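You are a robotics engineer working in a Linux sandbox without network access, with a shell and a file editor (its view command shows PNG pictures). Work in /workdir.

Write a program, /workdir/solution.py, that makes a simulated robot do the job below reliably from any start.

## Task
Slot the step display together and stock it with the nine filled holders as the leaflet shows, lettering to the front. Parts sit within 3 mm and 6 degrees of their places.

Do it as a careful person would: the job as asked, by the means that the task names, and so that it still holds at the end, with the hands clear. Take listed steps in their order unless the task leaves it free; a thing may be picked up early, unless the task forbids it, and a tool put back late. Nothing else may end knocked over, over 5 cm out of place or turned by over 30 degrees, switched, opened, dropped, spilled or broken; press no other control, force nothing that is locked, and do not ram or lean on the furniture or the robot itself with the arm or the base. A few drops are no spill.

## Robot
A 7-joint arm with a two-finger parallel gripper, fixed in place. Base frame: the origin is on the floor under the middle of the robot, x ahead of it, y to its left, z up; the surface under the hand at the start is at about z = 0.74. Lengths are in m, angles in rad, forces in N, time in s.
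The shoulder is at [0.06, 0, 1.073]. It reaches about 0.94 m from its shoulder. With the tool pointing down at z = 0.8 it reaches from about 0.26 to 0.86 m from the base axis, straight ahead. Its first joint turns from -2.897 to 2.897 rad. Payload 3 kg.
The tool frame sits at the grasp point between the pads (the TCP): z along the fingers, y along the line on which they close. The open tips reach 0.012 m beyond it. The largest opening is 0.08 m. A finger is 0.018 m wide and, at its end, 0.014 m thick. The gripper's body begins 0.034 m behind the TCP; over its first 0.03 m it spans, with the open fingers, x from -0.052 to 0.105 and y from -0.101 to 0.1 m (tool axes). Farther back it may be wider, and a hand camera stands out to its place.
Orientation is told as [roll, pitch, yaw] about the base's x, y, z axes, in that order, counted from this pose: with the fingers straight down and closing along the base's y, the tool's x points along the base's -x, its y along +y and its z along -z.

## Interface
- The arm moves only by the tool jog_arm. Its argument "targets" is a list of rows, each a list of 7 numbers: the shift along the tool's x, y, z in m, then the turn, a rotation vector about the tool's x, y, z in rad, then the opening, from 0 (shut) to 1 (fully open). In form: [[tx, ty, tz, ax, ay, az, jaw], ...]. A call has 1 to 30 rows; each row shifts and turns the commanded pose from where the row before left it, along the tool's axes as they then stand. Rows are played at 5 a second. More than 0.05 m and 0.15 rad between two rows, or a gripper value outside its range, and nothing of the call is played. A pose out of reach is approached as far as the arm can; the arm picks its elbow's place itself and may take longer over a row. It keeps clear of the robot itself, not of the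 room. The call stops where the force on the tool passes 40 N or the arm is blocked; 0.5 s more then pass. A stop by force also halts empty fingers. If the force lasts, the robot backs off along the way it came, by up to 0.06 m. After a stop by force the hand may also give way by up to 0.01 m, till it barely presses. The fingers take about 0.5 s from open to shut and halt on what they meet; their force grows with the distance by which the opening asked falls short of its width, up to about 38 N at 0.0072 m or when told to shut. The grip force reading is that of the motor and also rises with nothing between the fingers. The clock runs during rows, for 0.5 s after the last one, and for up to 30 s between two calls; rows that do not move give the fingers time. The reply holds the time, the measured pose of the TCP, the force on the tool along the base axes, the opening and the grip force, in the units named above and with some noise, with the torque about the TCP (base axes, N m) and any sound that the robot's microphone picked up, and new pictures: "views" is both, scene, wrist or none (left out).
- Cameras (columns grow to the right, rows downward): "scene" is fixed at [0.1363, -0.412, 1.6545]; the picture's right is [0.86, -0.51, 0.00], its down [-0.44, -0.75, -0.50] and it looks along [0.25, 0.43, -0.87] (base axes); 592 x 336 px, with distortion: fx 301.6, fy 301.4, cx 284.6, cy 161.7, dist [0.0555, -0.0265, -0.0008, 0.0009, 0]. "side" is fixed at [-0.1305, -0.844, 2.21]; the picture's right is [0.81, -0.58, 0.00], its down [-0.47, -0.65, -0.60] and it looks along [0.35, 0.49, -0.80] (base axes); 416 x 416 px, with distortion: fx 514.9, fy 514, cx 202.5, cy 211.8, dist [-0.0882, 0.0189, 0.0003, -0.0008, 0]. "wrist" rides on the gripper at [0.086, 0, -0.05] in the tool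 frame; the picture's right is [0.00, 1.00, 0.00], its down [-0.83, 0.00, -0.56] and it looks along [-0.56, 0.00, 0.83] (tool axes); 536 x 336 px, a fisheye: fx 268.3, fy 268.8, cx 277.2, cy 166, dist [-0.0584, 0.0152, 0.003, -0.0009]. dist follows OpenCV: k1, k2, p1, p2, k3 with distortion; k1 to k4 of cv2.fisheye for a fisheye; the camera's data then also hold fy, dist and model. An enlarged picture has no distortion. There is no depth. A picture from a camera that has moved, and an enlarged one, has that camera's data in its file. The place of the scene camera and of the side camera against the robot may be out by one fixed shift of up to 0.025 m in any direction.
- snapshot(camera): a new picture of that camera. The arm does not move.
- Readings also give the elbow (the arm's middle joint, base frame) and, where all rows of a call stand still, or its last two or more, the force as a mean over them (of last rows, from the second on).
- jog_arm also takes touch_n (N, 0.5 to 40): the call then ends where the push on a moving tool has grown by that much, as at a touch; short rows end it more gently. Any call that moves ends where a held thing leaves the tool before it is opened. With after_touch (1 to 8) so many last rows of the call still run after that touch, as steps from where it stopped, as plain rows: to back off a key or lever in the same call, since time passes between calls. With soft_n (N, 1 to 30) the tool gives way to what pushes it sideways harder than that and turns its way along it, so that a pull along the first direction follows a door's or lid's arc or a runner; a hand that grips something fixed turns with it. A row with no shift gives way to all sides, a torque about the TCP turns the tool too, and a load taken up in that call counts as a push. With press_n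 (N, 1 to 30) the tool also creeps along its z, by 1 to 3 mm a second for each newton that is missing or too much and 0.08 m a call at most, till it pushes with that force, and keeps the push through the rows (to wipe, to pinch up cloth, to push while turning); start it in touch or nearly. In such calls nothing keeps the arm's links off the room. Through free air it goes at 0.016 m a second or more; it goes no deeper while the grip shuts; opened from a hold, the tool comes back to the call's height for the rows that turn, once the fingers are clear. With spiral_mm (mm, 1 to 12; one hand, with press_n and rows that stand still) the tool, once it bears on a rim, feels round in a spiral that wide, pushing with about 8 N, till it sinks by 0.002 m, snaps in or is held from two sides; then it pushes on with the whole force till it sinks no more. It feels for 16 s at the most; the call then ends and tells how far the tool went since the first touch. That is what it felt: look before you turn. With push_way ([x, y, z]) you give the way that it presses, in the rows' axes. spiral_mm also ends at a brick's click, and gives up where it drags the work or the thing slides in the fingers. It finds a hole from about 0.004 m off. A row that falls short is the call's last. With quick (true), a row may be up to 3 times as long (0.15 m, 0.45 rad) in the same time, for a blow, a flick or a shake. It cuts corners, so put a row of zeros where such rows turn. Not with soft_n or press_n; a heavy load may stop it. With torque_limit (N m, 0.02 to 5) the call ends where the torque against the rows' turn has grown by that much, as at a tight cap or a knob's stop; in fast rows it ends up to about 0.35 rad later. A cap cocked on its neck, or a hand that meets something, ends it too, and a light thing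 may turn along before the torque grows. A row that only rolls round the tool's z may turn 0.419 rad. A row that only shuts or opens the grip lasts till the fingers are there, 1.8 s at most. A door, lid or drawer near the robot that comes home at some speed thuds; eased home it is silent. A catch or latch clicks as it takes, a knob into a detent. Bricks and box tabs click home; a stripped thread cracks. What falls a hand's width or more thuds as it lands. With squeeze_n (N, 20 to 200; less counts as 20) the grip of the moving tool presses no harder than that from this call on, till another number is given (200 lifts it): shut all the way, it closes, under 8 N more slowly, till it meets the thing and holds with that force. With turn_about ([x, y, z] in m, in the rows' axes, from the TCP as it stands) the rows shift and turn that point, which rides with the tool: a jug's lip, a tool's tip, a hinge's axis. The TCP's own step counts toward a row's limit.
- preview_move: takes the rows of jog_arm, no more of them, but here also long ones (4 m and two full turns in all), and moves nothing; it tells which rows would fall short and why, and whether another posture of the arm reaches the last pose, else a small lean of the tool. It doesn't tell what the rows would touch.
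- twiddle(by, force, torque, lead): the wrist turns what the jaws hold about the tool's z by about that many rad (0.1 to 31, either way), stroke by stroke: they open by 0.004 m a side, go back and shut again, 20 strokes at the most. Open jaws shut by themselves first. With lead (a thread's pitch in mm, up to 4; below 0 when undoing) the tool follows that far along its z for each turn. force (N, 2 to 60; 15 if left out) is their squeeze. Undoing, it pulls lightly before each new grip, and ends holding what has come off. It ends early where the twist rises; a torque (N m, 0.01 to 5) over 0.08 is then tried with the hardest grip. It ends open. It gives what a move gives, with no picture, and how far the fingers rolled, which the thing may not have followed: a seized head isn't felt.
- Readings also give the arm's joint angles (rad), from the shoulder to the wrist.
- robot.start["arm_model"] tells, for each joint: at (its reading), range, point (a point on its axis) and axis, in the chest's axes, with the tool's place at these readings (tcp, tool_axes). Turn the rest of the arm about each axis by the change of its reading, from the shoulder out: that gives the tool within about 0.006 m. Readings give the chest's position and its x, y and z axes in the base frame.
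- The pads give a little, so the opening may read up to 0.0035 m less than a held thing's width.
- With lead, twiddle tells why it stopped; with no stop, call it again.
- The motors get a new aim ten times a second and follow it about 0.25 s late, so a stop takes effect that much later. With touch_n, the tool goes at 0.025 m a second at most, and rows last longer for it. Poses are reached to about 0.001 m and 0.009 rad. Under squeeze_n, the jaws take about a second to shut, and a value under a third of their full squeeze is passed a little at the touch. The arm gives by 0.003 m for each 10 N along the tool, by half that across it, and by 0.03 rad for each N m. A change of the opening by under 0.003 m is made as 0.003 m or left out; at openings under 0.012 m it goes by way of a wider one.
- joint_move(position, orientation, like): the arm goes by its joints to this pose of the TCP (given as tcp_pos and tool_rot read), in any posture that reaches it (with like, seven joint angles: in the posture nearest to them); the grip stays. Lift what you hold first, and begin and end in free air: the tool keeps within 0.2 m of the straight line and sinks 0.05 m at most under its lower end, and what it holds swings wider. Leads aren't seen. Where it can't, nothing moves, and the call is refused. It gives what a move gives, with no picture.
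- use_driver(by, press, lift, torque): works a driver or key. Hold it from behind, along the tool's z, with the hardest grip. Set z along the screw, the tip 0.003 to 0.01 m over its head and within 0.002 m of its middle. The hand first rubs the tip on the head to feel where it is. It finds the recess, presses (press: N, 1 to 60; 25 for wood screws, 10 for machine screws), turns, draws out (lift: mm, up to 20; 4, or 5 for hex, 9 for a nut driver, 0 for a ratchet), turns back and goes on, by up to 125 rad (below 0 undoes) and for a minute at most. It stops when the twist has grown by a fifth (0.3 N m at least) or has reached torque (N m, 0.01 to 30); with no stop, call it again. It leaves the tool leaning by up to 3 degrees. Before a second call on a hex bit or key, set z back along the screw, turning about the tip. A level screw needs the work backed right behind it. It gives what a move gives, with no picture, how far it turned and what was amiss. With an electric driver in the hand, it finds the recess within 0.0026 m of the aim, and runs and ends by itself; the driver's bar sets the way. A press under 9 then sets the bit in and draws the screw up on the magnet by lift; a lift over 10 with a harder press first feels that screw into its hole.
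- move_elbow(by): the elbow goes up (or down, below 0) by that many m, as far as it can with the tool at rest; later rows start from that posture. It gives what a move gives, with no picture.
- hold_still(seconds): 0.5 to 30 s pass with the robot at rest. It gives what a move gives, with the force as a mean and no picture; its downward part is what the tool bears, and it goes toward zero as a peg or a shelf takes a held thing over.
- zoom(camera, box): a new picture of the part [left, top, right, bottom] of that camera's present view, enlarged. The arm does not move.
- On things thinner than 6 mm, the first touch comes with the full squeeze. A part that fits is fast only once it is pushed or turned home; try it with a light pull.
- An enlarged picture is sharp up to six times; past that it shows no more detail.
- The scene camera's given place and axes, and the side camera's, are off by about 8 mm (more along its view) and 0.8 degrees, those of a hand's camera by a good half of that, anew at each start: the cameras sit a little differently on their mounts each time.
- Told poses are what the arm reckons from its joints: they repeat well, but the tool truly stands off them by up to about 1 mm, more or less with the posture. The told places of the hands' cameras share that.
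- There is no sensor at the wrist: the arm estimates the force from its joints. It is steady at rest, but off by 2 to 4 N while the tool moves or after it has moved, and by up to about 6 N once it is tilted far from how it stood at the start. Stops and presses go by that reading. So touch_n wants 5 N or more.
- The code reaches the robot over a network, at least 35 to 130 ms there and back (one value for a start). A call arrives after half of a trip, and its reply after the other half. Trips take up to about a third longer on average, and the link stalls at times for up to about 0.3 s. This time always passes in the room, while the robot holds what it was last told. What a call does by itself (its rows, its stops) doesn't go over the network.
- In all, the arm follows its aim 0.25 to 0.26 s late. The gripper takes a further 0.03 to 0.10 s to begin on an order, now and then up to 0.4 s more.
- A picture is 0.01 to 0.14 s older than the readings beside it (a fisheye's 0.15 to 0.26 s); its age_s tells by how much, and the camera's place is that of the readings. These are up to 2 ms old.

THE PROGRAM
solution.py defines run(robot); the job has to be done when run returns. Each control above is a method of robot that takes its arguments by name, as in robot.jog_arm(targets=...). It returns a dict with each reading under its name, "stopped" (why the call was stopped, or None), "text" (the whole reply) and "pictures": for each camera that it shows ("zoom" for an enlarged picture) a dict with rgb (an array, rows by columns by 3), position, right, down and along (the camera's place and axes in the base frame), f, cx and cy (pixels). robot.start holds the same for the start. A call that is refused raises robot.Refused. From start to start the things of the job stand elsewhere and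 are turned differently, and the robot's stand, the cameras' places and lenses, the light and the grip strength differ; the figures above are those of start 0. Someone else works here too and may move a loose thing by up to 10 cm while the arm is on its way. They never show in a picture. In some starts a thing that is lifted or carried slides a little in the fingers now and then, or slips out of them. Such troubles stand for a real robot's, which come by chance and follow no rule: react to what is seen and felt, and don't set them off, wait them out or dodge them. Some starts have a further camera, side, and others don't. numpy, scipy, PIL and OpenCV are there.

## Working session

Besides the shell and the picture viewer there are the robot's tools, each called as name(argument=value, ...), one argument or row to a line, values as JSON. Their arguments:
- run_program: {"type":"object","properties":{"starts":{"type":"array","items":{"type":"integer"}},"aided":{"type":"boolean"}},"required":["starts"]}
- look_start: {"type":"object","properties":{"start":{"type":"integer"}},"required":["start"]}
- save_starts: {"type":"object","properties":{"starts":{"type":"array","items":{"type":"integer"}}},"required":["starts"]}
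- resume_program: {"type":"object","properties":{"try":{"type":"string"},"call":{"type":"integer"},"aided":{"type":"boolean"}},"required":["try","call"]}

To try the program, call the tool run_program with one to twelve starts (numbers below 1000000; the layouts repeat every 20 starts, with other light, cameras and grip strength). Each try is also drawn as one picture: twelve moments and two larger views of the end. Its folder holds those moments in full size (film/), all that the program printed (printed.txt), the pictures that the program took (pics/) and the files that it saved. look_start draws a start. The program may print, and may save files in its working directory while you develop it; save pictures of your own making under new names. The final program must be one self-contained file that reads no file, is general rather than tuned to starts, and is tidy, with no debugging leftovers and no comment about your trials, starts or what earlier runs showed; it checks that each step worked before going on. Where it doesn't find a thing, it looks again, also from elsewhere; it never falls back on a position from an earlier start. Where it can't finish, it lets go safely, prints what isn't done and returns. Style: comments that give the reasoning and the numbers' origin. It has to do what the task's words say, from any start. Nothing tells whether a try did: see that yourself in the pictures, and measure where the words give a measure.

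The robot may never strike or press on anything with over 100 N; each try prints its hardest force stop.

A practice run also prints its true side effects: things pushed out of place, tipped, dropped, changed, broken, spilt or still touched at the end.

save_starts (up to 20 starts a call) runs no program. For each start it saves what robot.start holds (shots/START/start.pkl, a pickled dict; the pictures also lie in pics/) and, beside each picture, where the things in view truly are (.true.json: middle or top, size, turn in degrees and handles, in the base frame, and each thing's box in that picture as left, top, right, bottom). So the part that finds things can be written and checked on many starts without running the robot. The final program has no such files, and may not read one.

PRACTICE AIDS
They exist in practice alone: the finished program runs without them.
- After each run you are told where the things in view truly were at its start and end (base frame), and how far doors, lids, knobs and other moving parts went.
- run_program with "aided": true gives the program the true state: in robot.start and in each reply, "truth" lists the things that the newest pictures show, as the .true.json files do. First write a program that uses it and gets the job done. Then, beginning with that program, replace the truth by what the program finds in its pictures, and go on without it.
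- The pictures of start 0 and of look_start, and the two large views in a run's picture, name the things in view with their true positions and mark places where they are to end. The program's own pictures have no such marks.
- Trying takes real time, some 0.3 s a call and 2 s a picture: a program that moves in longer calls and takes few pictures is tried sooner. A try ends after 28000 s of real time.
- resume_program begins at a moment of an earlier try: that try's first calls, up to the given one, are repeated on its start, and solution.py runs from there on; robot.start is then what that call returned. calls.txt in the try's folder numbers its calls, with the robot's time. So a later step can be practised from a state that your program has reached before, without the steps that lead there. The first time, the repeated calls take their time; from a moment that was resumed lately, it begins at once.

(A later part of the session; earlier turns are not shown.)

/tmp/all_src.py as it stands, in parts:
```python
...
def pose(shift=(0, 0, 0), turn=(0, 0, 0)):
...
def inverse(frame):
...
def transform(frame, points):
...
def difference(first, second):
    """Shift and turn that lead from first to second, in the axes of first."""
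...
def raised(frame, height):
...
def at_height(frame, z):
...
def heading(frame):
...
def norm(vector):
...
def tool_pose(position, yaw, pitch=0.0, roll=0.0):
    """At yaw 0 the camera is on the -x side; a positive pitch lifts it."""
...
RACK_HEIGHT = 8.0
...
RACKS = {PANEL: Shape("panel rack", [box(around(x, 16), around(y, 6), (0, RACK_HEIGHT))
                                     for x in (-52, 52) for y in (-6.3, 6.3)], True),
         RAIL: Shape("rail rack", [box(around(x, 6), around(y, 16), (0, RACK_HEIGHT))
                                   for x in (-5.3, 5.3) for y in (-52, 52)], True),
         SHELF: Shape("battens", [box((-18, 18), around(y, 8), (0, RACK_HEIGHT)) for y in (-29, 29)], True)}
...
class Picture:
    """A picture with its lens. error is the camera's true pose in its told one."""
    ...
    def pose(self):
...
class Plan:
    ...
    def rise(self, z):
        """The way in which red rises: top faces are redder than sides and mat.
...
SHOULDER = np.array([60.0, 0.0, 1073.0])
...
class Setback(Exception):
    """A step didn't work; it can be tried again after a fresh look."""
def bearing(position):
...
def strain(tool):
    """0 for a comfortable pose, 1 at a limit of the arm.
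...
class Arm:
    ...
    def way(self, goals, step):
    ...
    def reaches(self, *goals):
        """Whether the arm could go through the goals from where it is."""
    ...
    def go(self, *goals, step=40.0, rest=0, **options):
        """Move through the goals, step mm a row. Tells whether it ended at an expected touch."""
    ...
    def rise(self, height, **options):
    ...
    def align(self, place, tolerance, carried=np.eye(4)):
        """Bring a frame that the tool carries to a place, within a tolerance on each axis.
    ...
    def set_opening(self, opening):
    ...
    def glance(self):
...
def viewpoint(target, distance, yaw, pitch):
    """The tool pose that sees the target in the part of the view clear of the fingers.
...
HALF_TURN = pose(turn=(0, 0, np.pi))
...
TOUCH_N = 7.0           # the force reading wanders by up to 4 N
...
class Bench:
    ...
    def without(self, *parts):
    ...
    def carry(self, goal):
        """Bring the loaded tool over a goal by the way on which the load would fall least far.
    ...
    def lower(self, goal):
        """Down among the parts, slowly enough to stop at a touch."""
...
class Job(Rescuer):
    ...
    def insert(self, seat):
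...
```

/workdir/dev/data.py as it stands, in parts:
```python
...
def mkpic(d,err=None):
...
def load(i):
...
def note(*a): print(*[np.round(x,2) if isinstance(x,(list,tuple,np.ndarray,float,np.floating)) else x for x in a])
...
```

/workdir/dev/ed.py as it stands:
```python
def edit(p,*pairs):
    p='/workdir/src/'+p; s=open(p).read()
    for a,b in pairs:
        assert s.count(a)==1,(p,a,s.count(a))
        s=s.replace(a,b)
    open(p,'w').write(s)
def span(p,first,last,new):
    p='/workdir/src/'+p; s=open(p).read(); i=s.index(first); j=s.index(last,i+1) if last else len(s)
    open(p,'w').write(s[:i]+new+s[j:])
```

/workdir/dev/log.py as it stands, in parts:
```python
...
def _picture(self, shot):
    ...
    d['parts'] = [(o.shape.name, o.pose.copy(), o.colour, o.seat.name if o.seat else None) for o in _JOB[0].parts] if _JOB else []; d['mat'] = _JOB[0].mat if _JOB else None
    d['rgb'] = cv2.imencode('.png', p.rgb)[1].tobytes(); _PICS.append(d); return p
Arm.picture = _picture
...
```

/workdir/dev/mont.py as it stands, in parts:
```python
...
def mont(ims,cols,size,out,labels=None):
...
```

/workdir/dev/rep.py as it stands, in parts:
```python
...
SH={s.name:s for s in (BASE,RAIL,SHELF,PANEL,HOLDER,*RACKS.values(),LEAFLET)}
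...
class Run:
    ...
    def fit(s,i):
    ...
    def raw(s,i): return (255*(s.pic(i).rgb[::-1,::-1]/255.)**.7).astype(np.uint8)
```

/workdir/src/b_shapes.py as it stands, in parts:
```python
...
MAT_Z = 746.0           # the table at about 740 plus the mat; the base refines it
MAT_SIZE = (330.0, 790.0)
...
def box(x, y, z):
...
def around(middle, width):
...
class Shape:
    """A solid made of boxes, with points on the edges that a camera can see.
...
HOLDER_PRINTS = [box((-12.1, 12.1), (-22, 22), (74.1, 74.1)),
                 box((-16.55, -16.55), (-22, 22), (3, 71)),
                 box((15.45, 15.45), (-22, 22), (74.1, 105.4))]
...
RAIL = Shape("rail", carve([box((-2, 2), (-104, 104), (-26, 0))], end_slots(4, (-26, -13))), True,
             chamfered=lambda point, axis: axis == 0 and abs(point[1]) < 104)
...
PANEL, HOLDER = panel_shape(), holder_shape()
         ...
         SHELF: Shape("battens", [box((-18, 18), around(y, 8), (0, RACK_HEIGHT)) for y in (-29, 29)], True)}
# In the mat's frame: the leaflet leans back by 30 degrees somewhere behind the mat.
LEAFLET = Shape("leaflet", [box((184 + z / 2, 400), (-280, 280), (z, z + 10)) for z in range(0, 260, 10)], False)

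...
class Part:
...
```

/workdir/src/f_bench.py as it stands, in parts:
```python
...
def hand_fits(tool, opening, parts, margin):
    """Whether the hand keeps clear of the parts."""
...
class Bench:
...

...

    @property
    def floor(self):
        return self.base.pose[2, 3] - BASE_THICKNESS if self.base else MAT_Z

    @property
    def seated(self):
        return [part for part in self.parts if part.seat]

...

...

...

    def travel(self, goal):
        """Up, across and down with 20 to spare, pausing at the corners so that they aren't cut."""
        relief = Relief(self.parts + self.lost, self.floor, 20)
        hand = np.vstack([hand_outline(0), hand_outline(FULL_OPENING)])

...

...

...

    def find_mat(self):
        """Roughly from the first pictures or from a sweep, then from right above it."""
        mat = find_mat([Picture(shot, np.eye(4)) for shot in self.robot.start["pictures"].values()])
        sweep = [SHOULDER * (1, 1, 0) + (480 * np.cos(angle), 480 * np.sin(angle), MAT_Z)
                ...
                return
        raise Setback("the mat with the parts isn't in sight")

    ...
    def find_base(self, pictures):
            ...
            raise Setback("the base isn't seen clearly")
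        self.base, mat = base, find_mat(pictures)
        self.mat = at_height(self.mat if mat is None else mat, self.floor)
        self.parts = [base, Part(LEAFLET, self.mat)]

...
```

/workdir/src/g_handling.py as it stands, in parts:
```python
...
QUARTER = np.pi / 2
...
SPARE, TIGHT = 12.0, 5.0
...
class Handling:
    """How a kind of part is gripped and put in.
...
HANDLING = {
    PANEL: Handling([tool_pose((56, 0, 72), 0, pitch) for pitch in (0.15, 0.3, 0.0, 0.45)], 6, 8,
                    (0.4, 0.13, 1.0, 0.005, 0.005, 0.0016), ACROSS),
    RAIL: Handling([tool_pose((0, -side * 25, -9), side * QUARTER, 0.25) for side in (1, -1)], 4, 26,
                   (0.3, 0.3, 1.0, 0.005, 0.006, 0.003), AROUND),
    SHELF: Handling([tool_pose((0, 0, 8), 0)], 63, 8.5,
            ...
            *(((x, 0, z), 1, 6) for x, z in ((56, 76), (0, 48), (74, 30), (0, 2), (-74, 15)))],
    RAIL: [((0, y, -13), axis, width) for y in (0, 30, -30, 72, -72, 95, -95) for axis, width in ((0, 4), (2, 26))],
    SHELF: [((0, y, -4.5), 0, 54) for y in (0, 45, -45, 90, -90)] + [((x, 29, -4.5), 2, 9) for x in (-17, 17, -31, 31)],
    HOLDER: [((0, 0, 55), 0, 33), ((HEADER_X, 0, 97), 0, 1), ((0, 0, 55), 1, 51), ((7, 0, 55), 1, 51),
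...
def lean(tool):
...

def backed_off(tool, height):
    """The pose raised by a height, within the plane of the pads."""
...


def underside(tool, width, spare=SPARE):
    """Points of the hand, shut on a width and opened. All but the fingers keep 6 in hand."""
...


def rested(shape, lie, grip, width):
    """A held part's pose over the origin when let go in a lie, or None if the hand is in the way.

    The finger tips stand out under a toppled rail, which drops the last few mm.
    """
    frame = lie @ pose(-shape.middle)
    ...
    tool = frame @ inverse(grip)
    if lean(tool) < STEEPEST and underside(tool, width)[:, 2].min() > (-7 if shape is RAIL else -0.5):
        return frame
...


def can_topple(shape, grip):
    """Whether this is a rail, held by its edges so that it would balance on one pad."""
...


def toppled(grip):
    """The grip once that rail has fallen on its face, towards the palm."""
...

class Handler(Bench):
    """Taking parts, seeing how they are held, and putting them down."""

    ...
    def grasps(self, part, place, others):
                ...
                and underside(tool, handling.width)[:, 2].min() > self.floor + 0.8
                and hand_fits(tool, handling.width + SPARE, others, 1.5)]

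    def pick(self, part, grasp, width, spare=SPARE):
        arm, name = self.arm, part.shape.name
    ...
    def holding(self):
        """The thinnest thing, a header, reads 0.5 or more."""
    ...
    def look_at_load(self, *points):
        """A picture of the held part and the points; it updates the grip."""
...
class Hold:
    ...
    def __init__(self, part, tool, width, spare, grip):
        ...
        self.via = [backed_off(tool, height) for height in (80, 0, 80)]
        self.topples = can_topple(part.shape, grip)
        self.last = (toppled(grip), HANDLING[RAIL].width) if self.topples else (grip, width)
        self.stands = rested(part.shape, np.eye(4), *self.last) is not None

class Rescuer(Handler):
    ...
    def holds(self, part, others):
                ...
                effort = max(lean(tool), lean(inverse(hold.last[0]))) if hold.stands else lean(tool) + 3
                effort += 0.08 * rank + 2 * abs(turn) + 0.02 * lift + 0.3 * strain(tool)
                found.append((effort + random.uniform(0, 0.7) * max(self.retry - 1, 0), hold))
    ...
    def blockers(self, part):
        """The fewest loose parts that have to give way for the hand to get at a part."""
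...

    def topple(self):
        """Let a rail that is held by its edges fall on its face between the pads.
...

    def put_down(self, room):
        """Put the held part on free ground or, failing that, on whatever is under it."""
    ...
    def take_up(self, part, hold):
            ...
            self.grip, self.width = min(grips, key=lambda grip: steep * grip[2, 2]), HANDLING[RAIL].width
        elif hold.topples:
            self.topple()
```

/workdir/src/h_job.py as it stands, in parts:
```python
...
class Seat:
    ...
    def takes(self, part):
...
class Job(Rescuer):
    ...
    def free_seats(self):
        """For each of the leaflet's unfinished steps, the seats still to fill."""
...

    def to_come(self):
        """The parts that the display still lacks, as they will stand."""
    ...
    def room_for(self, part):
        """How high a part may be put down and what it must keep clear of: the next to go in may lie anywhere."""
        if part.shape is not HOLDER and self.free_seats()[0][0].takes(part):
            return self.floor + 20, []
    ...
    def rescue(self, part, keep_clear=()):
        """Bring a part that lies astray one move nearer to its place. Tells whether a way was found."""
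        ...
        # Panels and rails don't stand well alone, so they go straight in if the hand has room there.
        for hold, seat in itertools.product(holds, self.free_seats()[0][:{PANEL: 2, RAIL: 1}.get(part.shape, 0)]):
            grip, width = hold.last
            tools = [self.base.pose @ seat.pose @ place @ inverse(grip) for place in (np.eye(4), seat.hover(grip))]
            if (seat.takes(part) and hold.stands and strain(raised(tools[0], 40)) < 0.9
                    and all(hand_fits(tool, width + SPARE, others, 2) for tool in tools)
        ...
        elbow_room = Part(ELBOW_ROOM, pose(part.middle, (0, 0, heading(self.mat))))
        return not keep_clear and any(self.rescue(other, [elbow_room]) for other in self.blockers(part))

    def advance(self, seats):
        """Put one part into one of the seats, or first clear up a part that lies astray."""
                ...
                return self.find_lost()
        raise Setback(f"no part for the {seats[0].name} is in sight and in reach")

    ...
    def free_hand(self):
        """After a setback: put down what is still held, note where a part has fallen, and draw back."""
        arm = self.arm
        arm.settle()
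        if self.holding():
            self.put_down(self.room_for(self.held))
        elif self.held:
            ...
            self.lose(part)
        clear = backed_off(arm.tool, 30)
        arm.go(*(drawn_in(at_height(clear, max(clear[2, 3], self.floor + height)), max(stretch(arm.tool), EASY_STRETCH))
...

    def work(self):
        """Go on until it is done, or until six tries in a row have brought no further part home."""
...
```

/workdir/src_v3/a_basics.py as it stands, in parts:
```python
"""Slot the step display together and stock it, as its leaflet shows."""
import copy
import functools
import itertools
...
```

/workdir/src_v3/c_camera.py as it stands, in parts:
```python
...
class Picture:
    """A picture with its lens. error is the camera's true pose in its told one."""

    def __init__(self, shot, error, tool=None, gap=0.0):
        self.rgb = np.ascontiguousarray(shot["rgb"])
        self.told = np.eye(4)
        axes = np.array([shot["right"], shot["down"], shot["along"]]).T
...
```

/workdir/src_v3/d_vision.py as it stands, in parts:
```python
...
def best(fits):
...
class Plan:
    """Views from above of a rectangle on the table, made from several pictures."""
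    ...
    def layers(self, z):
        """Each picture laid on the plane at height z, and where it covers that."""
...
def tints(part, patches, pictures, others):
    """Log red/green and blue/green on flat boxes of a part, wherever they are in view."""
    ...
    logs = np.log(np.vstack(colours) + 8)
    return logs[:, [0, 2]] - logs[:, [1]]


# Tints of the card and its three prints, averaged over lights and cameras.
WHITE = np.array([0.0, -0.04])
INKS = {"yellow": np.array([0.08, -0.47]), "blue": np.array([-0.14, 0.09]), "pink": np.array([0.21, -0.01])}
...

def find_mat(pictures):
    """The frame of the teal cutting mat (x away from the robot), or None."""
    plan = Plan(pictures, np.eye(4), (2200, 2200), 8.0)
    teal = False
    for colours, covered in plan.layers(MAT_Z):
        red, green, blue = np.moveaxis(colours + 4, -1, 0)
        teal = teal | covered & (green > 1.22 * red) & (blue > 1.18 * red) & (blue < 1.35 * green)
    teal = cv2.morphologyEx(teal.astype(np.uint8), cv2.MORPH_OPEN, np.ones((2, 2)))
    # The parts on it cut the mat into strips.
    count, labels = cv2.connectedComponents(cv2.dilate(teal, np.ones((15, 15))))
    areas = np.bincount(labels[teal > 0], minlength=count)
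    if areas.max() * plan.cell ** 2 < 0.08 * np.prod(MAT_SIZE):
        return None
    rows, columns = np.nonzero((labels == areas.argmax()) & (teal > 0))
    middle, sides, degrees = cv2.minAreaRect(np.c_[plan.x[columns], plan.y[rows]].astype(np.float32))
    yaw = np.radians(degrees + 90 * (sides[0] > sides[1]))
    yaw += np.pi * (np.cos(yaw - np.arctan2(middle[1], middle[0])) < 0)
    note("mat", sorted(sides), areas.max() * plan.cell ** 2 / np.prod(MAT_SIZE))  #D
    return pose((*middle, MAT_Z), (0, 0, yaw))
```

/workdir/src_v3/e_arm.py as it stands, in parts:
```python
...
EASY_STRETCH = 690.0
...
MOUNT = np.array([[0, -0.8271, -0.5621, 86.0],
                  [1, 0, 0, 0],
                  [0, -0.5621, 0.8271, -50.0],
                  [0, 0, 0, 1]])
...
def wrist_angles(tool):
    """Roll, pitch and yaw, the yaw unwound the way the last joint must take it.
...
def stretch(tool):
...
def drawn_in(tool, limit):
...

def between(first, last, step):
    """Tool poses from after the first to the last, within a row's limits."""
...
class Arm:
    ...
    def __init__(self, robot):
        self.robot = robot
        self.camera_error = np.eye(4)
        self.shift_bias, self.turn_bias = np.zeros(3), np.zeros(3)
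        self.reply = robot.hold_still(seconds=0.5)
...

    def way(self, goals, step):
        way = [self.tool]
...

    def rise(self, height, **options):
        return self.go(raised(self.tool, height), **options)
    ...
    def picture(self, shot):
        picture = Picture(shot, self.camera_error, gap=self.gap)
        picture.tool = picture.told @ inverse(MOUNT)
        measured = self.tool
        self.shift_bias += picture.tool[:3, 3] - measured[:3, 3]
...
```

View /tmp/a.png

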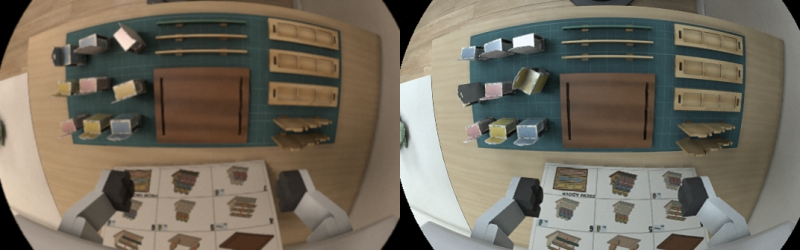

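```bash
cd /workdir && cat > /tmp/t7.py <<'EOF'
from rep import *
D=pickle.load(open('/tmp/surveys.pkl','rb')); X=[];Y={c:[] for c in INKS}
for name,d in D.items():
    pics=[mkpic(p,d['err']) for p in d['pics']]; parts=[]
    for n,p,c in d['parts']:
        q=Part(SH[n],p); q.colour=c; parts.append(q)
    b=np.median(tints(parts[0],[box((-80,80),(-80,80),(.1,.1))],pics,parts),axis=0); m=np.median(tints(parts[0],[box((-80,80),(115,155),(-12,-12))],pics,parts),axis=0)
    X.append((b,m))
    for c in INKS: Y[c].append(np.mean([tints(h,HOLDER_PRINTS,pics,parts).mean(axis=0) for h in parts if h.colour==c],axis=0))
X=np.array(X); print(X.mean(0).ravel(),X.std(0).ravel()*100)
for c in INKS:
    y=np.array(Y[c]); print(c,y.mean(0),[100*(y-w).std(0) for w in (0,X[:,0],X[:,1],X.mean(1))])
EOF
dev/py /tmp/t7.py
cat > /tmp/e1.py <<'EOF'
import sys; sys.path.insert(0,'dev')
from ed import *
s=open('src/d_vision.py').read(); i=s.index('def find_mat(')
open('src/d_vision.py','w').write(s[:i]+'''def find_mat(pictures):
    """The teal cutting mat (x away from the robot); the support tells how well its size fits.

    Colour casts differ, so several limits are tried for what counts as teal.
    """
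    plan = Plan(pictures, np.eye(4), (2200, 2200), 8.0)
    tint, fits = -1.0, [Part(MAT, np.eye(4))]
    for colours, covered in plan.layers(MAT_Z):
        red, green, blue = np.moveaxis(np.log(colours + 4), -1, 0)
        tint = np.maximum(tint, np.where(covered & (blue < green + 0.3), np.minimum(green, blue + 0.05) - red, -1))
    for limit in (0.24, 0.18, 0.12, 0.06):
        teal = cv2.morphologyEx((tint > limit).astype(np.uint8), cv2.MORPH_OPEN, np.ones((2, 2)))
        # The parts on it cut the mat into strips.
        count, labels = cv2.connectedComponents(cv2.dilate(teal, np.ones((15, 15))))
        areas = np.bincount(labels[teal > 0], minlength=count)
        if areas.max() * plan.cell ** 2 > 0.08 * np.prod(MAT_SIZE):
            rows, columns = np.nonzero((labels == areas.argmax()) & (teal > 0))
            middle, sides, degrees = cv2.minAreaRect(np.c_[plan.x[columns], plan.y[rows]].astype(np.float32))
            yaw = np.radians(degrees + 90 * (sides[0] > sides[1]))
            yaw += np.pi * (np.cos(yaw - np.arctan2(middle[1], middle[0])) < 0)
            misfit = abs(np.log(np.divide(sorted(sides), MAT_SIZE))).sum()
            fits.append(Part(MAT, pose((*middle, MAT_Z), (0, 0, yaw)), np.exp(-misfit)))
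    note("mat", [fit.support for fit in fits])  #D
    return best(fits)


''')
edit('b_shapes.py',("# In the mat's frame: the leaflet","""MAT = Shape("mat", [box(*(around(0, side) for side in MAT_SIZE), (-6, 0))], True)
# In the mat's frame: the leaflet"""))
span('f_bench.py','        mat = find_mat([Picture(shot','        raise Setback("the mat with','''        rough = best(find_mat([Picture(shot, np.eye(4))]) for shot in self.robot.start["pictures"].values())
        sweep = [SHOULDER * (1, 1, 0) + (480 * np.cos(angle), 480 * np.sin(angle), MAT_Z) for angle in (0, -1, 0.4, 1.4)]
        for target in [rough.middle] * (rough.support > 0.4) + sweep:
            for _ in range(2):
                self.travel(viewpoint(target, 470, bearing(target), 0.35))
                found = find_mat([self.arm.glance()])
                if found.support > 0.7 and norm(found.middle - target) < 100:
                    self.mat = found.pose
                    return
                if found.support < 0.4:
                    break
                target = found.middle
        raise Setback("the mat with the parts isn't in sight")
''')
edit('f_bench.py',("self.mat = at_height(self.mat if mat is None else mat, self.floor)","self.mat = at_height(mat.pose if mat.support > 0.8 else self.mat, self.floor)"))
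EOF
python3 /tmp/e1.py; sed -i 's/\[rough.middle\] \* (rough.support > 0.4)/[rough.middle] * int(rough.support > 0.4)/' src/f_bench.py; grep -n -A3 "isn't in sight\")" src/f_bench.py | head -5; cat > /tmp/t8.py <<'EOF'
from rep import *
import data; data.note=lambda *a:None
print(sorted(round(float(find_mat([mkpic(p)]).support),2) for n,p in pickle.load(open('/tmp/glances.pkl','rb')))[:10])
D=pickle.load(open('/tmp/surveys.pkl','rb')); r=[]
for n,d in D.items():
    m=find_mat([mkpic(p,d['err']) for p in d['pics']]); r.append([m.support,*difference(d['parts'][0][1],m.pose)[[0,1,5]]])
r=np.array(r); print(r.min(0),r.max(0))
for f in sorted(glob.glob('/workdir/shots/*/start.pkl'))[:20]:
    s=pickle.load(open(f,'rb')); fs=[find_mat([Picture(p,np.eye(4))]) for p in s['pictures'].values()]; print([round(float(x.support),1) for x in fs],int(best(fs).middle[0]),int(best(fs).middle[1]),end=' ')
EOF
dev/py /tmp/t8.py
```

```text
[ 0.28 -0.28 -0.3   0.  ] [2.98 2.64 3.14 2.62]
yellow [ 0.08 -0.43] [array([3.22, 3.02], dtype=float32), array([1.32, 2.06], dtype=float32), array([1.4 , 2.09], dtype=float32), array([1.33, 2.06], dtype=float32)]
blue [-0.13  0.06] [array([3.89, 2.66], dtype=float32), array([1.69, 1.63], dtype=float32), array([1.72, 1.5 ], dtype=float32), array([1.69, 1.54], dtype=float32)]
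pink [ 0.21 -0.04] [array([3.73, 3.03], dtype=float32), array([1.47, 1.32], dtype=float32), array([1.54, 1.14], dtype=float32), array([1.48, 1.2 ], dtype=float32)]
159:        raise Setback("the mat with the parts isn't in sight")
160:        raise Setback("the mat with the parts isn't in sight")
161-
162-    def overview(self, retry):
163-        """Steep and slanting pictures of the whole mat; on a retry, from other places."""
[0.95, 0.96, 0.97, 0.98, 0.98, 0.98, 0.98, 0.98, 0.98, 0.98]
[  0.96 -57.69  -2.4   -0.01] [  0.99 -49.51   9.75   0.01]
[1.0, 1.0, 1.0] 463 55 [1.0, 0.7, 1.0] 358 562 [1.0, 0.8, 1.0] 368 464 [1.0, 0.9, 1.0] 466 454 [1.0, 1.0, 1.0] 428 428 [1.0, 0.4, 1.0] 280 392 [1.0, 0.7, 1.0] 318 450 [1.0, 0.9, 1.0] 428 455 [0.9, 1.0, 1.0] 595 141 [0.9, 0.9, 1.0] 503 135 [1.0, 1.0, 1.0] 397 454 [1.0, 0.5, 1.0] 322 445 [1.0, 1.0, 1.0] 342 385 [1.0, 0.9, 1.0] 540 44 [1.0, 1.0, 1.0] 408 516 [1.0, 1.0, 1.0] 410 474 [1.0, 1.0, 1.0] 288 399 [1.0, 0.9, 1.0] 292 492 [1.0, 0.8, 0.8] 384 420 [1.0, 0.8, 1.0] 374 550 
```

```bash
cd /workdir && sed -i '160d' src/f_bench.py && cat > /tmp/e1.py <<'EOF'
import sys; sys.path.insert(0,'dev')
from ed import *
edit('b_shapes.py',("184 + z / 2","187 + z / 2"))
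edit('c_camera.py',('''in its told one."""

''','''in its told one."""

    cast = 0.0      # what light and camera add to every tint

'''))
edit('e_arm.py',("        self.camera_error = np.eye(4)\n","        self.camera_error, self.cast = np.eye(4), np.zeros(2)\n"),
("        picture.tool = picture.told @ inverse(MOUNT)\n","        picture.tool, picture.cast = picture.told @ inverse(MOUNT), self.cast\n"))
edit('d_vision.py',("    return logs[:, [0, 2]] - logs[:, [1]]\n\n\n# Tints of the card and its three prints, averaged over lights and cameras.\nWHITE = np.array([0.0, -0.04])",
"    return logs[:, [0, 2]] - logs[:, [1]] - pictures[0].cast\n\n\n# Tints of the base, the card and its three prints, averaged over lights and cameras.\nBROWN, WHITE = np.array([0.28, -0.28]), np.array([0.0, -0.04])"))
edit('f_bench.py',("        self.base, mat = base, find_mat(pictures)\n","        self.arm.cast += np.median(tints(base, [box((-80, 80), (-80, 80), (0.1, 0.1))], pictures, []), axis=0) - BROWN\n        self.base, mat = base, find_mat(pictures)\n"))
edit('g_handling.py',
("""    RAIL: [((0, y, -13), axis, width) for y in (0, 30, -30, 72, -72, 95, -95) for axis, width in ((0, 4), (2, 26))],
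""","""    RAIL: [((0, y, z), axis, width) for y in (0, 30, -30, 72, -72, 95, -95)
           for z, axis, width in ((-13, 0, 4), (-13, 2, 26), (-3, 0, 4))],
"""),
("0.08 * rank","0.06 * rank"),
("""    RAIL: Handling([tool_pose((0, -side * 25, -9), side * QUARTER, 0.25) for side in (1, -1)], 4, 26,
""","""    RAIL: Handling([tool_pose((0, -side * 25, z), side * QUARTER, 0.25) for z in (-9, 3) for side in (1, -1)], 4, 26,
"""),
("""                and hand_fits(tool, handling.width + SPARE, others, 1.5)]
""","""                and hand_fits(tool, handling.width + SPARE, others, 1.5)
                and (part.shape is not RAIL or hand_fits(place @ grasp, handling.width + SPARE, others, 1.5))]
"""))
edit('h_job.py',
("""        for hold, seat in itertools.product(holds, self.free_seats()[0][:{PANEL: 2, RAIL: 1}.get(part.shape, 0)]):
""","""        for hold, seat in itertools.product(holds, self.seats_for(part)[:{PANEL: 2, RAIL: 1}.get(part.shape, 0)]):
"""),
("if (seat.takes(part) and hold.stands and","if (hold.stands and"),
("""    def to_come(self):""","""    def seats_for(self, part):
        \"\"\"The seats into which a part may go now.\"\"\"
        return [seat for seat in self.free_seats()[0] if seat.takes(part)]

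    def to_come(self):"""),
("and self.free_seats()[0][0].takes(part):","and self.seats_for(part):"),
("""        return not keep_clear and any(self.rescue(other, [elbow_room]) for other in self.blockers(part))
""","""        return not keep_clear and any(self.rescue(other, [elbow_room])
                                      for other in self.blockers(part) if not self.seats_for(other))
"""),
("""        raise Setback(f"no part for the""","""        if seats[0].colour != seats[-1].colour:
            # A name board that has fallen between the other rails goes in after them.
            return self.advance(seats[1:])
        raise Setback(f"no part for the"""))
EOF
python3 /tmp/e1.py; dev/ev 025 40 60 | awk '!/no part for|no rescue/ || !seen[$4]++' | head -24 | cut -c1-100
```

```text
p13 f67 == right side panel 62
p19 f104 == left side panel 145
p27 f144 == front rail 225
p29 f147 == DROP rail 1 [-182 0.65 52]
p43 f189  SEARCH rail green 0.84 [-198 -0.42 8.69] [0.01 -0.00 1.00] 
p46 f208 == front rail 371
p52 f229 == middle rail 416
p54 f232 == DROP rail 6 [-61 0.95 74]
p68 f288  SEARCH rail plain 0.77 [-79 0.01 29] [0.02 -0.00 1.00] 
p70 f304 == middle rail 565
p83 f364 !! SETBACK the middle rail doesn't go in
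p85 f368  set down True [-1.25 0.21 -1.43 -4.05 -3.39 3.32] [0.50 0.00 -0.50]
p99 f408  SEARCH rail green 0.70 [-32 172 10] [1.00 0.02 0.02] 
p109 f476  SEARCH rail plain 0.77 [-43 175 6.60] [1.00 0.02 -0.00] 
p110 f476 == RESCUE rail 26 False 0.02 -0.02 [11 95 -13]
p113 f489  set down True [0.10 -0.30 0.30 1.03 0.72 0.66] [0.70 1.10 1.30]
p121 f540  SEARCH rail green 0.65 [-136 246 7.90] [-1.00 0.00 0.01] 
p122 f540 == RESCUE rail 26 True 0.15 -0.01 [8.48 -0.03 -13]
p124 f541  toppled 0.00 167
p124 f541 !! SETBACK the rail has left the fingers
p136 f574  SEARCH rail plain 0.26 [43 -7.52 71] [-0.18 0.02 0.98] 
p144 f632  SEARCH rail green 0.36 [-92 246 -6.57] [0.20 -0.00 -0.98] 
p148 f661  SEARCH rail plain 0.35 [-145 291 24] [-0.14 -0.01 0.99] 
p156 f718  SEARCH rail green 0.72 [-224 264 -11] [0.92 -0.00 -0.39] 
```

```bash
cd /workdir && sed -n '/p122 f540 == RESCUE/,/toppled/p' runs/025_start40/log.txt | grep -v "align\|preview" | cut -c1-110; grep -c toppled runs/025_start40/log.txt; grep toppled runs/025_*/log.txt | cut -c1-70; cat > /tmp/t4.py <<'EOF'
from rep import *
import re
R=Run('025_start40'); ks=[int(l.split()[1][1:]) for l in open('/workdir/runs/025_start40/log.txt') if 'toppled' in l]
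mont([R.raw(k) for k in [123]+ks[:3]],4,330,'/tmp/a.png')
EOF
dev/py /tmp/t4.py
```

```text
c542 p122 f540 == RESCUE rail 26 True 0.15 -0.01 [8.48 -0.03 -13.00]
c547 p123 f541  pick 0.86 [0.28 0.12 0.11 -1.17 -0.03 0.16]
c550 p123 f541  down [-0.43 0.07 0.48 -2.51 3.20 5.33] [1.50 -1.50 3.20]
c551 p123 f541  shut 25.00 26.00 [1.80 -1.50 5.20]
c553 p123 f541   carry 18 167.79
c559 p124 f541  toppled 0.00 167.15
1
runs/025_start40/log.txt:c559 p124 f541  toppled 0.00 167.15
```

View /tmp/a.png

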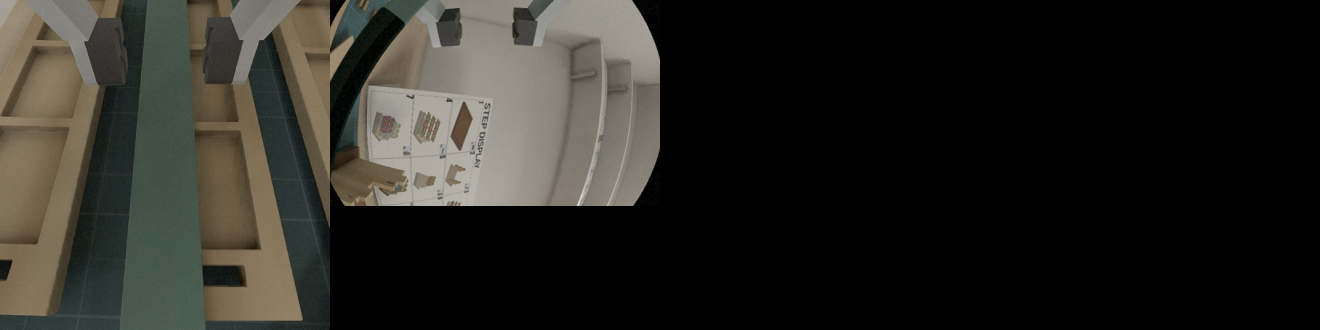

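```bash
cd /workdir && cat dev/ed.py | tail -6; cat > /tmp/e1.py <<'EOF'
import sys; sys.path.insert(0,'dev')
from ed import *
span('g_handling.py','def can_topple(','class Handler(','')
edit('g_handling.py',
('''in the way.

    The finger tips stand out under a toppled rail, which drops the last few mm.
    """''','''in the way."""'''),
("> (-7 if shape is RAIL else -0.5):","> -0.5:"),
("""        self.topples = can_topple(part.shape, grip)
        self.last = (toppled(grip), HANDLING[RAIL].width) if self.topples else (grip, width)
""","""        # A rail that is taken flat, by its edges, is then levered up between the pads.
        self.levers = part.shape is RAIL and abs(grip[2, 0]) > 0.8
        upright = inverse(tool_pose((0, 0, -8), -np.sign(grip[0, 1]) * QUARTER))
        self.last = (upright, HANDLING[RAIL].width) if self.levers else (grip, width)
"""),
("""        elif hold.topples:
            self.topple()
""","""        elif hold.levers:
            self.lever_up(*hold.last)
"""),
("""                and hand_fits(tool, handling.width + SPARE, others, 1.5)
""","""                and all(hand_fits(tool, handling.width + spare, others, 1.5) for spare in (0, SPARE))
"""))
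span('g_handling.py','    def topple(self):','    def put_down(','''    def lay_on_rack(self):
        """Lay the held rail flat on an empty panel rack, with its notched edge standing out by 10.

        Returns the frame of the rack's edge, x pointing outwards.
        """
        others = self.without(self.held)
        racks = [part.pose for part in others if part.shape is RACKS[PANEL]]
        for rack, side, face in itertools.product(racks, (QUARTER, -QUARTER), (np.eye(4), HALF_TURN)):
            edge = rack @ pose(turn=(0, 0, side)) @ pose((9.3, 0, RACK_HEIGHT))
            tool = edge @ pose((10 - 26, 0, 2), (0, -QUARTER, 0)) @ face @ inverse(self.grip)
            if (lean(tool) < 1 and strain(raised(tool, 40)) < 0.9 and hand_fits(tool, 46, others, 1)
                    and self.arm.reaches(raised(tool, 40), tool)):
                self.carry(raised(tool, 10))
                self.lower(raised(tool, 10))
                self.arm.align(raised(tool, 10), (2, 0.4, 1, 0.01, 0.01, 0.006))
                self.arm.rise((tool - self.arm.tool)[2, 3], step=3, touch_n=TOUCH_N)
                note(" laid", difference(tool, self.arm.tool) * U)  #D
                return edge
        raise Setback("there is no free rack on which to stand the rail up")

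    def lever_up(self, grip, width):
        """Stand up a rail that is held flat, and end with this grip on it.

        One finger tip, 7 from the rack, presses the rail's free edge down to
        2 under the rack's top. The rail rises by 53 degrees between the
        pads, which then shut on it while that tip closes in on the rack.
        """
        arm, edge = self.arm, self.lay_on_rack()
        yaw = heading(arm.tool)

        def tip_at(out, up):
            return tool_pose(transform(edge, (out - arm.opening / 2, 0, up + 12)), yaw)

        arm.set_opening(30)
        arm.rise(14, step=7)
        arm.align(tip_at(7, 8), (2, 0.4, 1, 0.01, 0.01, 0.01))
        arm.rise((tip_at(7, -2) - arm.tool)[2, 3], step=1.5, touch_n=TOUCH_N)
        arm.glance()  #D
        for arm.opening, out in zip(np.linspace(26, 10, 5), np.linspace(7, 6.5, 5)):
            arm.go(tip_at(out, -2))
        arm.opening = 0
        arm.go(tip_at(2.5, -2), rest=3)
        self.grip, self.width = grip, width
        arm.glance()  #D
        note(" levered", arm.gap, arm.reply["force"])  #D
        arm.rise(RACK_HEIGHT + 12, step=8)
        self.look_at_load()

''')
EOF
python3 /tmp/e1.py; sed -i 's/toppled/levered/g' dev/ev; grep -n "class Handler\|def put_down" src/g_handling.py; for s in 34 43; do echo "## $s"; dev/ev 025 $s 200 | grep -v "== [a-z]" | sed -n '/DROP shelf/,$p' | sed 's/\] \[/ | /; s/ f[0-9]* / /' | cut -c1-85 | tail -14; done
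```

```text
        assert s.count(a)==1,(p,a,s.count(a))
        s=s.replace(a,b)
    open(p,'w').write(s)
def span(p,first,last,new):
    p='/workdir/src/'+p; s=open(p).read(); i=s.index(first); j=s.index(last,i+1) if last else len(s)
    open(p,'w').write(s[:i]+new+s[j:])
81:class Handler(Bench):
350:    def put_down(self, room):
## 34
p220 == DROP holder 1 [-7.06 -13 139]
p220 !! {'out of reach, approached as far as the arm can': 'row 5 (row 5: joint 1 at 
p220 !! SETBACK a pose is out of reach
p230  SEARCH holder blue 0.76 [-7.02 -12 124 | 0.00 -0.00 1.00] 
p231 !! {'out of reach, approached as far as the arm can': 'row 6 (row 6: joint 1 at 
p231 !! SETBACK a pose is out of reach
p231 !! {'out of reach, approached as far as the arm can': 'row 3 (row 3: joint 1 at 
p231 !! SETBACK a pose is out of reach
p231 !! {'out of reach, approached as far as the arm can': 'row 3 (row 3: joint 1 at 
p231 !! SETBACK a pose is out of reach
p231 !! {'out of reach, approached as far as the arm can': 'row 3 (row 3: joint 1 at 
p231 !! SETBACK a pose is out of reach
p231 !! {'out of reach, approached as far as the arm can': 'row 3 (row 3: joint 1 at 
p231 !! SETBACK a pose is out of reach
## 43
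p267 !! SETBACK a pose is out of reach
p269  set down True [-0.22 0.16 -0.14 1.54 4.85 -1.40 | -0.80 -0.50 2.70]
p269 !! {'out of reach, approached as far as the arm can': 'row 9 (row 9: joint 6, 7 
p269 !! SETBACK a pose is out of reach
p269 !! {'out of reach, approached as far as the arm can': 'row 1 (row 1: joint 6, 7 
p269 !! SETBACK a pose is out of reach
p269 !! {'out of reach, approached as far as the arm can': 'row 1 (row 1: joint 6, 7 
p269 !! SETBACK a pose is out of reach
p269 !! {'out of reach, approached as far as the arm can': 'row 1 (row 1: joint 6, 7 
p269 !! SETBACK a pose is out of reach
p269 !! {'out of reach, approached as far as the arm can': 'row 1 (row 1: joint 6, 7 
p269 !! SETBACK a pose is out of reach
p269 !! {'out of reach, approached as far as the arm can': 'row 1 (row 1: joint 6, 7 
p269 !! SETBACK a pose is out of reach
```

```bash
cd /workdir && cat > /tmp/e1.py <<'EOF'
import sys; sys.path.insert(0,'dev')
from ed import *
edit('a_basics.py',("import copy\n","import contextlib\nimport copy\n"))
edit('e_arm.py',
("""    def way(self, goals, step):""",'''    @property
    def wound_up(self):
        """Under an upright upper arm, joints 1 and 3 can wind up against each other; so can 5 and 7."""
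        joints = np.abs(self.reply["joint angles"])
        return joints[2] > 1.4 or joints[[0, 4, 6]].max() > 2.87

    def way(self, goals, step):'''),
("""    def rise(self, height, **options):""",'''    def unwind(self, tool):
        """Go by the joints to a pose, in the posture with the elbow up and the other joints straight."""
        self.reply = self.robot.joint_move(position=(tool[:3, 3] / 1000).tolist(), orientation=wrist_angles(tool).tolist(),
                                           like=[float(bearing(tool[:3, 3])), -0.4, 0, 2.5, 0, 1.05, 0])
        self.settled = False

    def rise(self, height, **options):'''))
edit('f_bench.py',
('''    def travel(self, goal):
        """Up, across and down with 20 to spare, pausing at the corners so that they aren't cut."""
''','''    def draw_back(self):
        """Rise as far as the joints allow, and take the arm's everyday posture high over the table."""
        arm, clear = self.arm, backed_off(self.arm.tool, 30)
        angle, limit = bearing(clear[:3, 3]), max(stretch(arm.tool), EASY_STRETCH)
        home = tool_pose(SHOULDER + (400 * np.cos(angle), 400 * np.sin(angle), 30), angle)
        note("!! draw back", arm.reply["joint angles"]) if arm.wound_up else 0  #D
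        for goal in [*(at_height(clear, max(clear[2, 3], self.floor + height)) for height in (0, 150, 300)), home]:
            with contextlib.suppress(Setback):
                arm.go(drawn_in(goal, limit), step=25)
        arm.unwind(home)

    def travel(self, goal):
        """Up, across and down with 20 to spare, pausing at the corners so that they aren't cut."""
        if self.arm.wound_up:
            self.draw_back()
'''))
s=open('src/g_handling.py').read(); i=s.index('def backed_off('); j=s.index('def underside('); f=s[i:j]
open('src/g_handling.py','w').write(s[:i]+s[j:])
edit('e_arm.py',("def between(",f+"def between("))
span('h_job.py','        clear = backed_off(arm.tool, 30)','    def work(','        self.draw_back()\n\n')
edit('h_job.py',("""        if self.holding():
            self.put_down(""","""        if self.holding() and (arm.wound_up or "out of reach" in arm.reply["text"] and self.retry > 1):
            self.draw_back()
        arm.settle()
        if self.holding():
            self.put_down("""),
("""        arm = self.arm
        arm.settle()
        if self.holding() and""","""        arm = self.arm
        if self.holding() and"""))
EOF
python3 /tmp/e1.py; python3 -c "
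import pickle; print(list(pickle.load(open('shots/0/start.pkl','rb'))))"; sed -i "s/^    d\['rgb'\] = cv2/    d['joints'] = self.reply.get('joint angles'); d['rgb'] = cv2/" dev/log.py; for s in 34 37 43; do echo "## $s"; dev/ev 025 $s 200 | grep -v "== [a-z]\|out of reach\|set down" | sed -n '/DROP/,$p' | sed 's/\] \[/ | /; s/ f[0-9]* / /; s/SEARCH [a-z]* [a-z]*/S/; s/== DROP \([a-z]*\).*/\n D \1/; s/== RESCUE [a-z]* \([0-9.]* [TF]\).*/R \1/; s/\([0-9]\.[0-9]\)[0-9]/\1/g; s/!! SETBACK//' | cut -c1-70 | tr '\n' ';' | sed 's/; D/\nD/g; s/p[0-9]* R/R/g'; echo; done
```

```text
['stopped', 'text', 'time_s', 'tcp_pos', 'tool_rot', 'force', 'wrist_torque', 'finger_gap', 'finger_force', 'joint angles', 'elbow', 'chest position', 'chest axes', 'pictures', 'arm_model']
## 34
p58 
D shelf;p72  S 0.7 [-132 75 -1.4 | 0.0 -0.0 1.0] ;p94 
D holder;p108  S 0.7 [-124 -38 25 | 0.7 0.3 -0.5] ;R 51 F;R 51 F;R 51 F;R 51 F;p150  S 0.7 [-125 -37 25 | 0.7 0.3 -0.5] ;R 51 F;p161  S 0.7 [-104 173 4.0 | 1.0 -0.0 0.0] ;R 51 F;p172  S 0.6 [-111 172 4.1 | 1.0 -0.0 0.0] ;R 51 F;p183  S 0.7 [-120 172 4.2 | 1.0 -0.0 0.0] ;R 51 F;p194  S 0.6 [-116 203 4.0 | 1.0 -0.0 0.0] ;R 51 T;p205  S 0.7 [-98 181 45 | -0.0 0.0 1.0] ;p220 
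D holder;p230  S 0.7 [-7.0 -12 124 | 0.0 -0.0 1.0] ;
## 37
p58 
D shelf;p72  S 0.8 [-159 102 -2.5 | 0.0 -0.0 1.0] ;p88 
D holder;p102  S 0.6 [-63 -189 14 | -0.0 1.0 0.0] ;R 1 T;p115  S 0.7 [-6.8 -267 45 | -0.0 -0.0 1.0] ;R 74 F;p126  S 0.6 [-159 137 13 | 0.0 1.0 0.0] ;R 33 T;p137  S 0.7 [-157 146 45 | 0.0 -0.0 1.0] ;p145 
D holder;p159  S 0.7 [-2.1 -72 124 | -0.0 -0.0 1.0] ;p187 
D holder;p201  S 0.7 [-62 18 97 | 0.0 -0.0 1.0] ;p211 
D holder;p225  S 0.7 [-61 -64 96 | -0.0 0.0 1.0] ;
## 43
p73 
D shelf;p87  S 0.7 [-8.6 0.3 67 | 0.2 -0.0 0.9] ;p97  stopped in row 11: the held thing left the tool;p111  S 0.8 [-178 205 -1.5 | 0.0 0.0 1.0] ;p121 
D holder;p135  S 0.7 [-57 -156 45 | -0.0 -0.0 1.0] ;p152 
D holder;p166  S 0.8 [48 -70 153 | -0.0 0.0 1.0] ;p176 
D holder;p190  S 0.7 [-68 -160 45 | -0.0 -0.0 1.0] ;p218  the holder has left the fingers;p228  S 0.5 [-118 142 4.1 | 1.0 0.0 0.0] ;p229  stopped in row 17: the held thing left the tool;p243  S 0.8 [-118 142 4.6 | 1.0 0.0 0.0] ;p253  S 0.7 [9.6 193 13 | 0.0 -1.0 -0.0] ;R 74 F;p264  S 0.7 [-65 349 13 | -0.0 -1.0 0.0] ;R 1 T;
```

```bash
cd /workdir && awk '{p=substr($2,2)+0} p>=209&&p<=219' runs/025_start43/log.txt | grep -v "align\|preview\|display\| seat\|proud" | sed -E 's/([0-9]{2})\.[0-9]+/\1/g; s/ f[0-9]+ / /' | cut -c1-100 | tail -14; cat > /tmp/t4.py <<'EOF'
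from rep import *
R=Run('025_start43'); mont([R.raw(k) for k in (216,217,218,221)],4,300,'/tmp/a.png')
EOF
dev/py /tmp/t4.py; grep -m4 -B1 "out of reach, appr" runs/025_start34/log.txt | sed 's/out of reach, approached as far as the arm can//' | cut -c1-130 | head -5
```

```text
c873 p212   grip 0.90 [-0.02 0.01 -0.03 -2.74 1.77 -5.10] 0.90 
c874 p212   carry 25 183
c877 p213   grip 0.86 [0.25 -0.06 -0.23 0.95 0.21 -0.47] 0.90 
c880 p214   grip 0.89 [-0.38 0.09 0.36 -1.46 0.26 -0.97] 0.90 
c882 p214  sink [0 0] [0.15 -0.02 0.24 -1.67 5.08 -3.44] [1.30 -1.80 3.20]
c884 p215   grip 0.89 [0.27 -0.04 -0.27 0.92 -2.49 0.63] 0.90 
c889 p216  placed holder 0.92 0.91 [0.27 0.04 0.11 1.69 -0.28 -5.52] 0.19
c889 p216 == pink holder (front centre) 1741
c894 p217  pick 0.90 [0.40 0.18 0.61 5.63 -3.64 4.39]
c897 p217  down [-0.10 -0.13 -0.79 -0.60 -7.42 -5.91] [-2.00 -1.00 -0.40]
c898 p217  shut 0.90 31 [-1.90 -1.00 -0.30]
c900 p218   grip 0.89 [-0.51 0.52 -0.13 2.70 0.10 1.43] 0.90 
c901 p218   carry 26 183
c902 p218 !! SETBACK the holder has left the fingers
c463 p110 f400 == RESCUE holder 51 False 0.47 0.36 [-0.00 0.00 55.00]
c466 p110 f400 !! {'': 'row 5 (row 5: joint 1, 6 at its end (1 is at the shoulder); short by 0.006 m and 0.0 rad)'}
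--
c512 p119 f414    align [-0.55 -1.31 10.26 2.13 0.57 -3.91]
c513 p119 f414 !! {'': 'row 1 (row 1: joint 1 at its end (1 is at the shoulder); short by 0.004 m and 0.0 rad)'}
```

View /tmp/a.png

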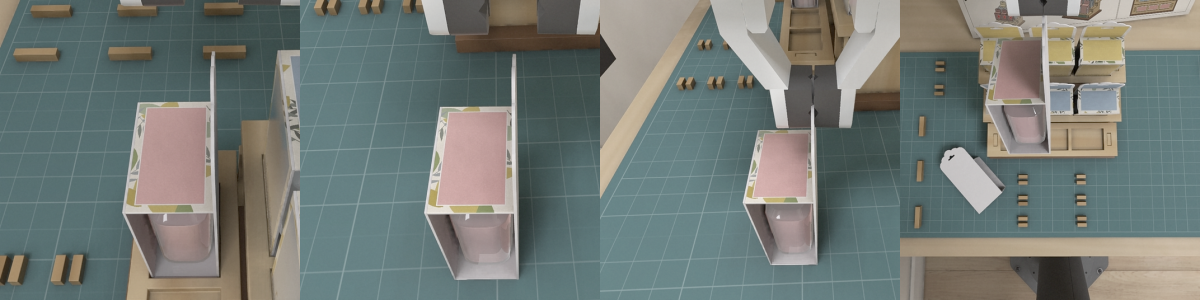

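```bash
cd /workdir && cat runs/02[0-5]_*/log.txt runs/017_*/log.txt | grep "  grip " | sed 's/.*\] //' | awk '$1<2{print $1}' | sort | uniq -c | tr '\n' ';' | tr -s ' '; echo; cat runs/02[0-5]_*/log.txt runs/017_*/log.txt | grep "grip.* [01]\.[0-9]* MOVED" | awk '{print $8,$12}' | tr '\n' ';'; echo; cat runs/02[0-5]_*/log.txt runs/017_*/log.txt | grep -c "SETBACK.*held thing left"; grep -l "has left the fingers" runs/02[0-5]_*/log.txt runs/017_*/log.txt; cat > /tmp/t4.py <<'EOF'
from rep import *
R=Run('025_start43'); print([round(R.P[k]['gap'],1) for k in range(218,244)])
EOF
dev/py /tmp/t4.py
```

```text
 6 0.50; 45 0.60; 247 0.70; 181 0.80; 200 0.90; 156 1.00; 38 1.10; 6 1.20;
-2.71 0.70;9.16 0.70;6.05 0.60;4.12 0.60;9.25 0.50;3.71 0.80;2.13 0.70;-2.69 0.70;2.97 0.70;5.35 0.70;6.25 0.60;0.43 0.60;0.07 0.60;0.30 0.60;-0.13 0.60;-0.12 0.60;-0.06 0.60;-0.29 0.60;0.22 0.60;0.18 0.60;-0.60 0.60;0.04 0.60;0.01 0.60;-0.01 0.60;0.25 1.00;0.00 1.00;-0.03 1.00;0.02 1.00;0.44 1.00;0.03 1.00;0.10 1.00;-0.04 1.00;0.02 1.00;0.06 1.00;0.06 1.00;0.13 1.00;0.30 1.00;-0.02 1.00;-0.02 1.00;0.23 1.00;0.41 1.00;-0.55 0.90;0.14 0.90;-0.11 0.90;0.02 0.90;0.40 0.90;-0.05 0.90;0.05 0.90;-0.27 0.90;0.16 0.90;-0.07 0.90;-0.03 0.90;0.04 0.90;0.43 0.90;0.20 0.90;0.01 0.90;-0.09 0.90;0.12 0.90;0.40 0.90;-0.01 0.90;-0.34 0.80;0.03 0.80;1.47 0.80;-0.05 0.80;0.11 0.80;-0.04 0.80;0.03 0.80;-0.11 0.80;0.44 0.80;-0.02 0.80;0.35 0.80;-0.02 0.80;-0.12 0.80;-0.13 0.90;0.18 0.90;-0.11 0.90;0.05 0.90;-0.87 0.90;0.27 0.90;1.57 0.90;0.01 0.90;0.68 0.90;-0.08 0.90;0.30 0.90;1.68 0.90;-0.32 0.90;0.48 0.90;-0.27 0.90;0.19 0.90;0.28 0.90;0.21 0.90;-0.01 0.90;0.09 0.90;0.08 0.70;0.03 0.70;-0.03 0.70;0.29 0.70;0.30 0.70;0.05 0.70;0.06 0.70;-0.08 0.70;-0.32 0.70;0.01 0.70;0.07 0.70;0.23 0.70;-0.04 0.70;0.02 0.70;-0.02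 0.70;0.29 0.70;0.36 0.70;0.25 0.70;0.03 0.70;6.35 0.50;0.07 0.50;-0.03 0.70;0.18 0.70;-0.02 0.70;-0.32 0.70;-0.05 0.70;-0.04 0.70;0.17 0.70;0.01 0.70;-0.12 0.70;-0.15 0.70;-0.18 0.70;0.22 0.70;-0.08 0.70;-0.01 0.70;-0.03 0.70;-0.07 0.70;-0.08 0.70;-0.31 0.70;0.05 0.70;-0.08 0.70;-0.04 0.70;
16
runs/025_start40/log.txt
runs/025_start43/log.txt
[0.9, 0.3, 0.3, 0.3, 0.3, 0.3, 0.3, 0.3, 0.3, 0.3, 0.3, 0.3, 0.0, 0.0, 0.0, 0.0, 0.0, 0.0, 0.0, 0.0, 0.0, 0.0, 0.0, 0.0, 0.0, 0.0]
```

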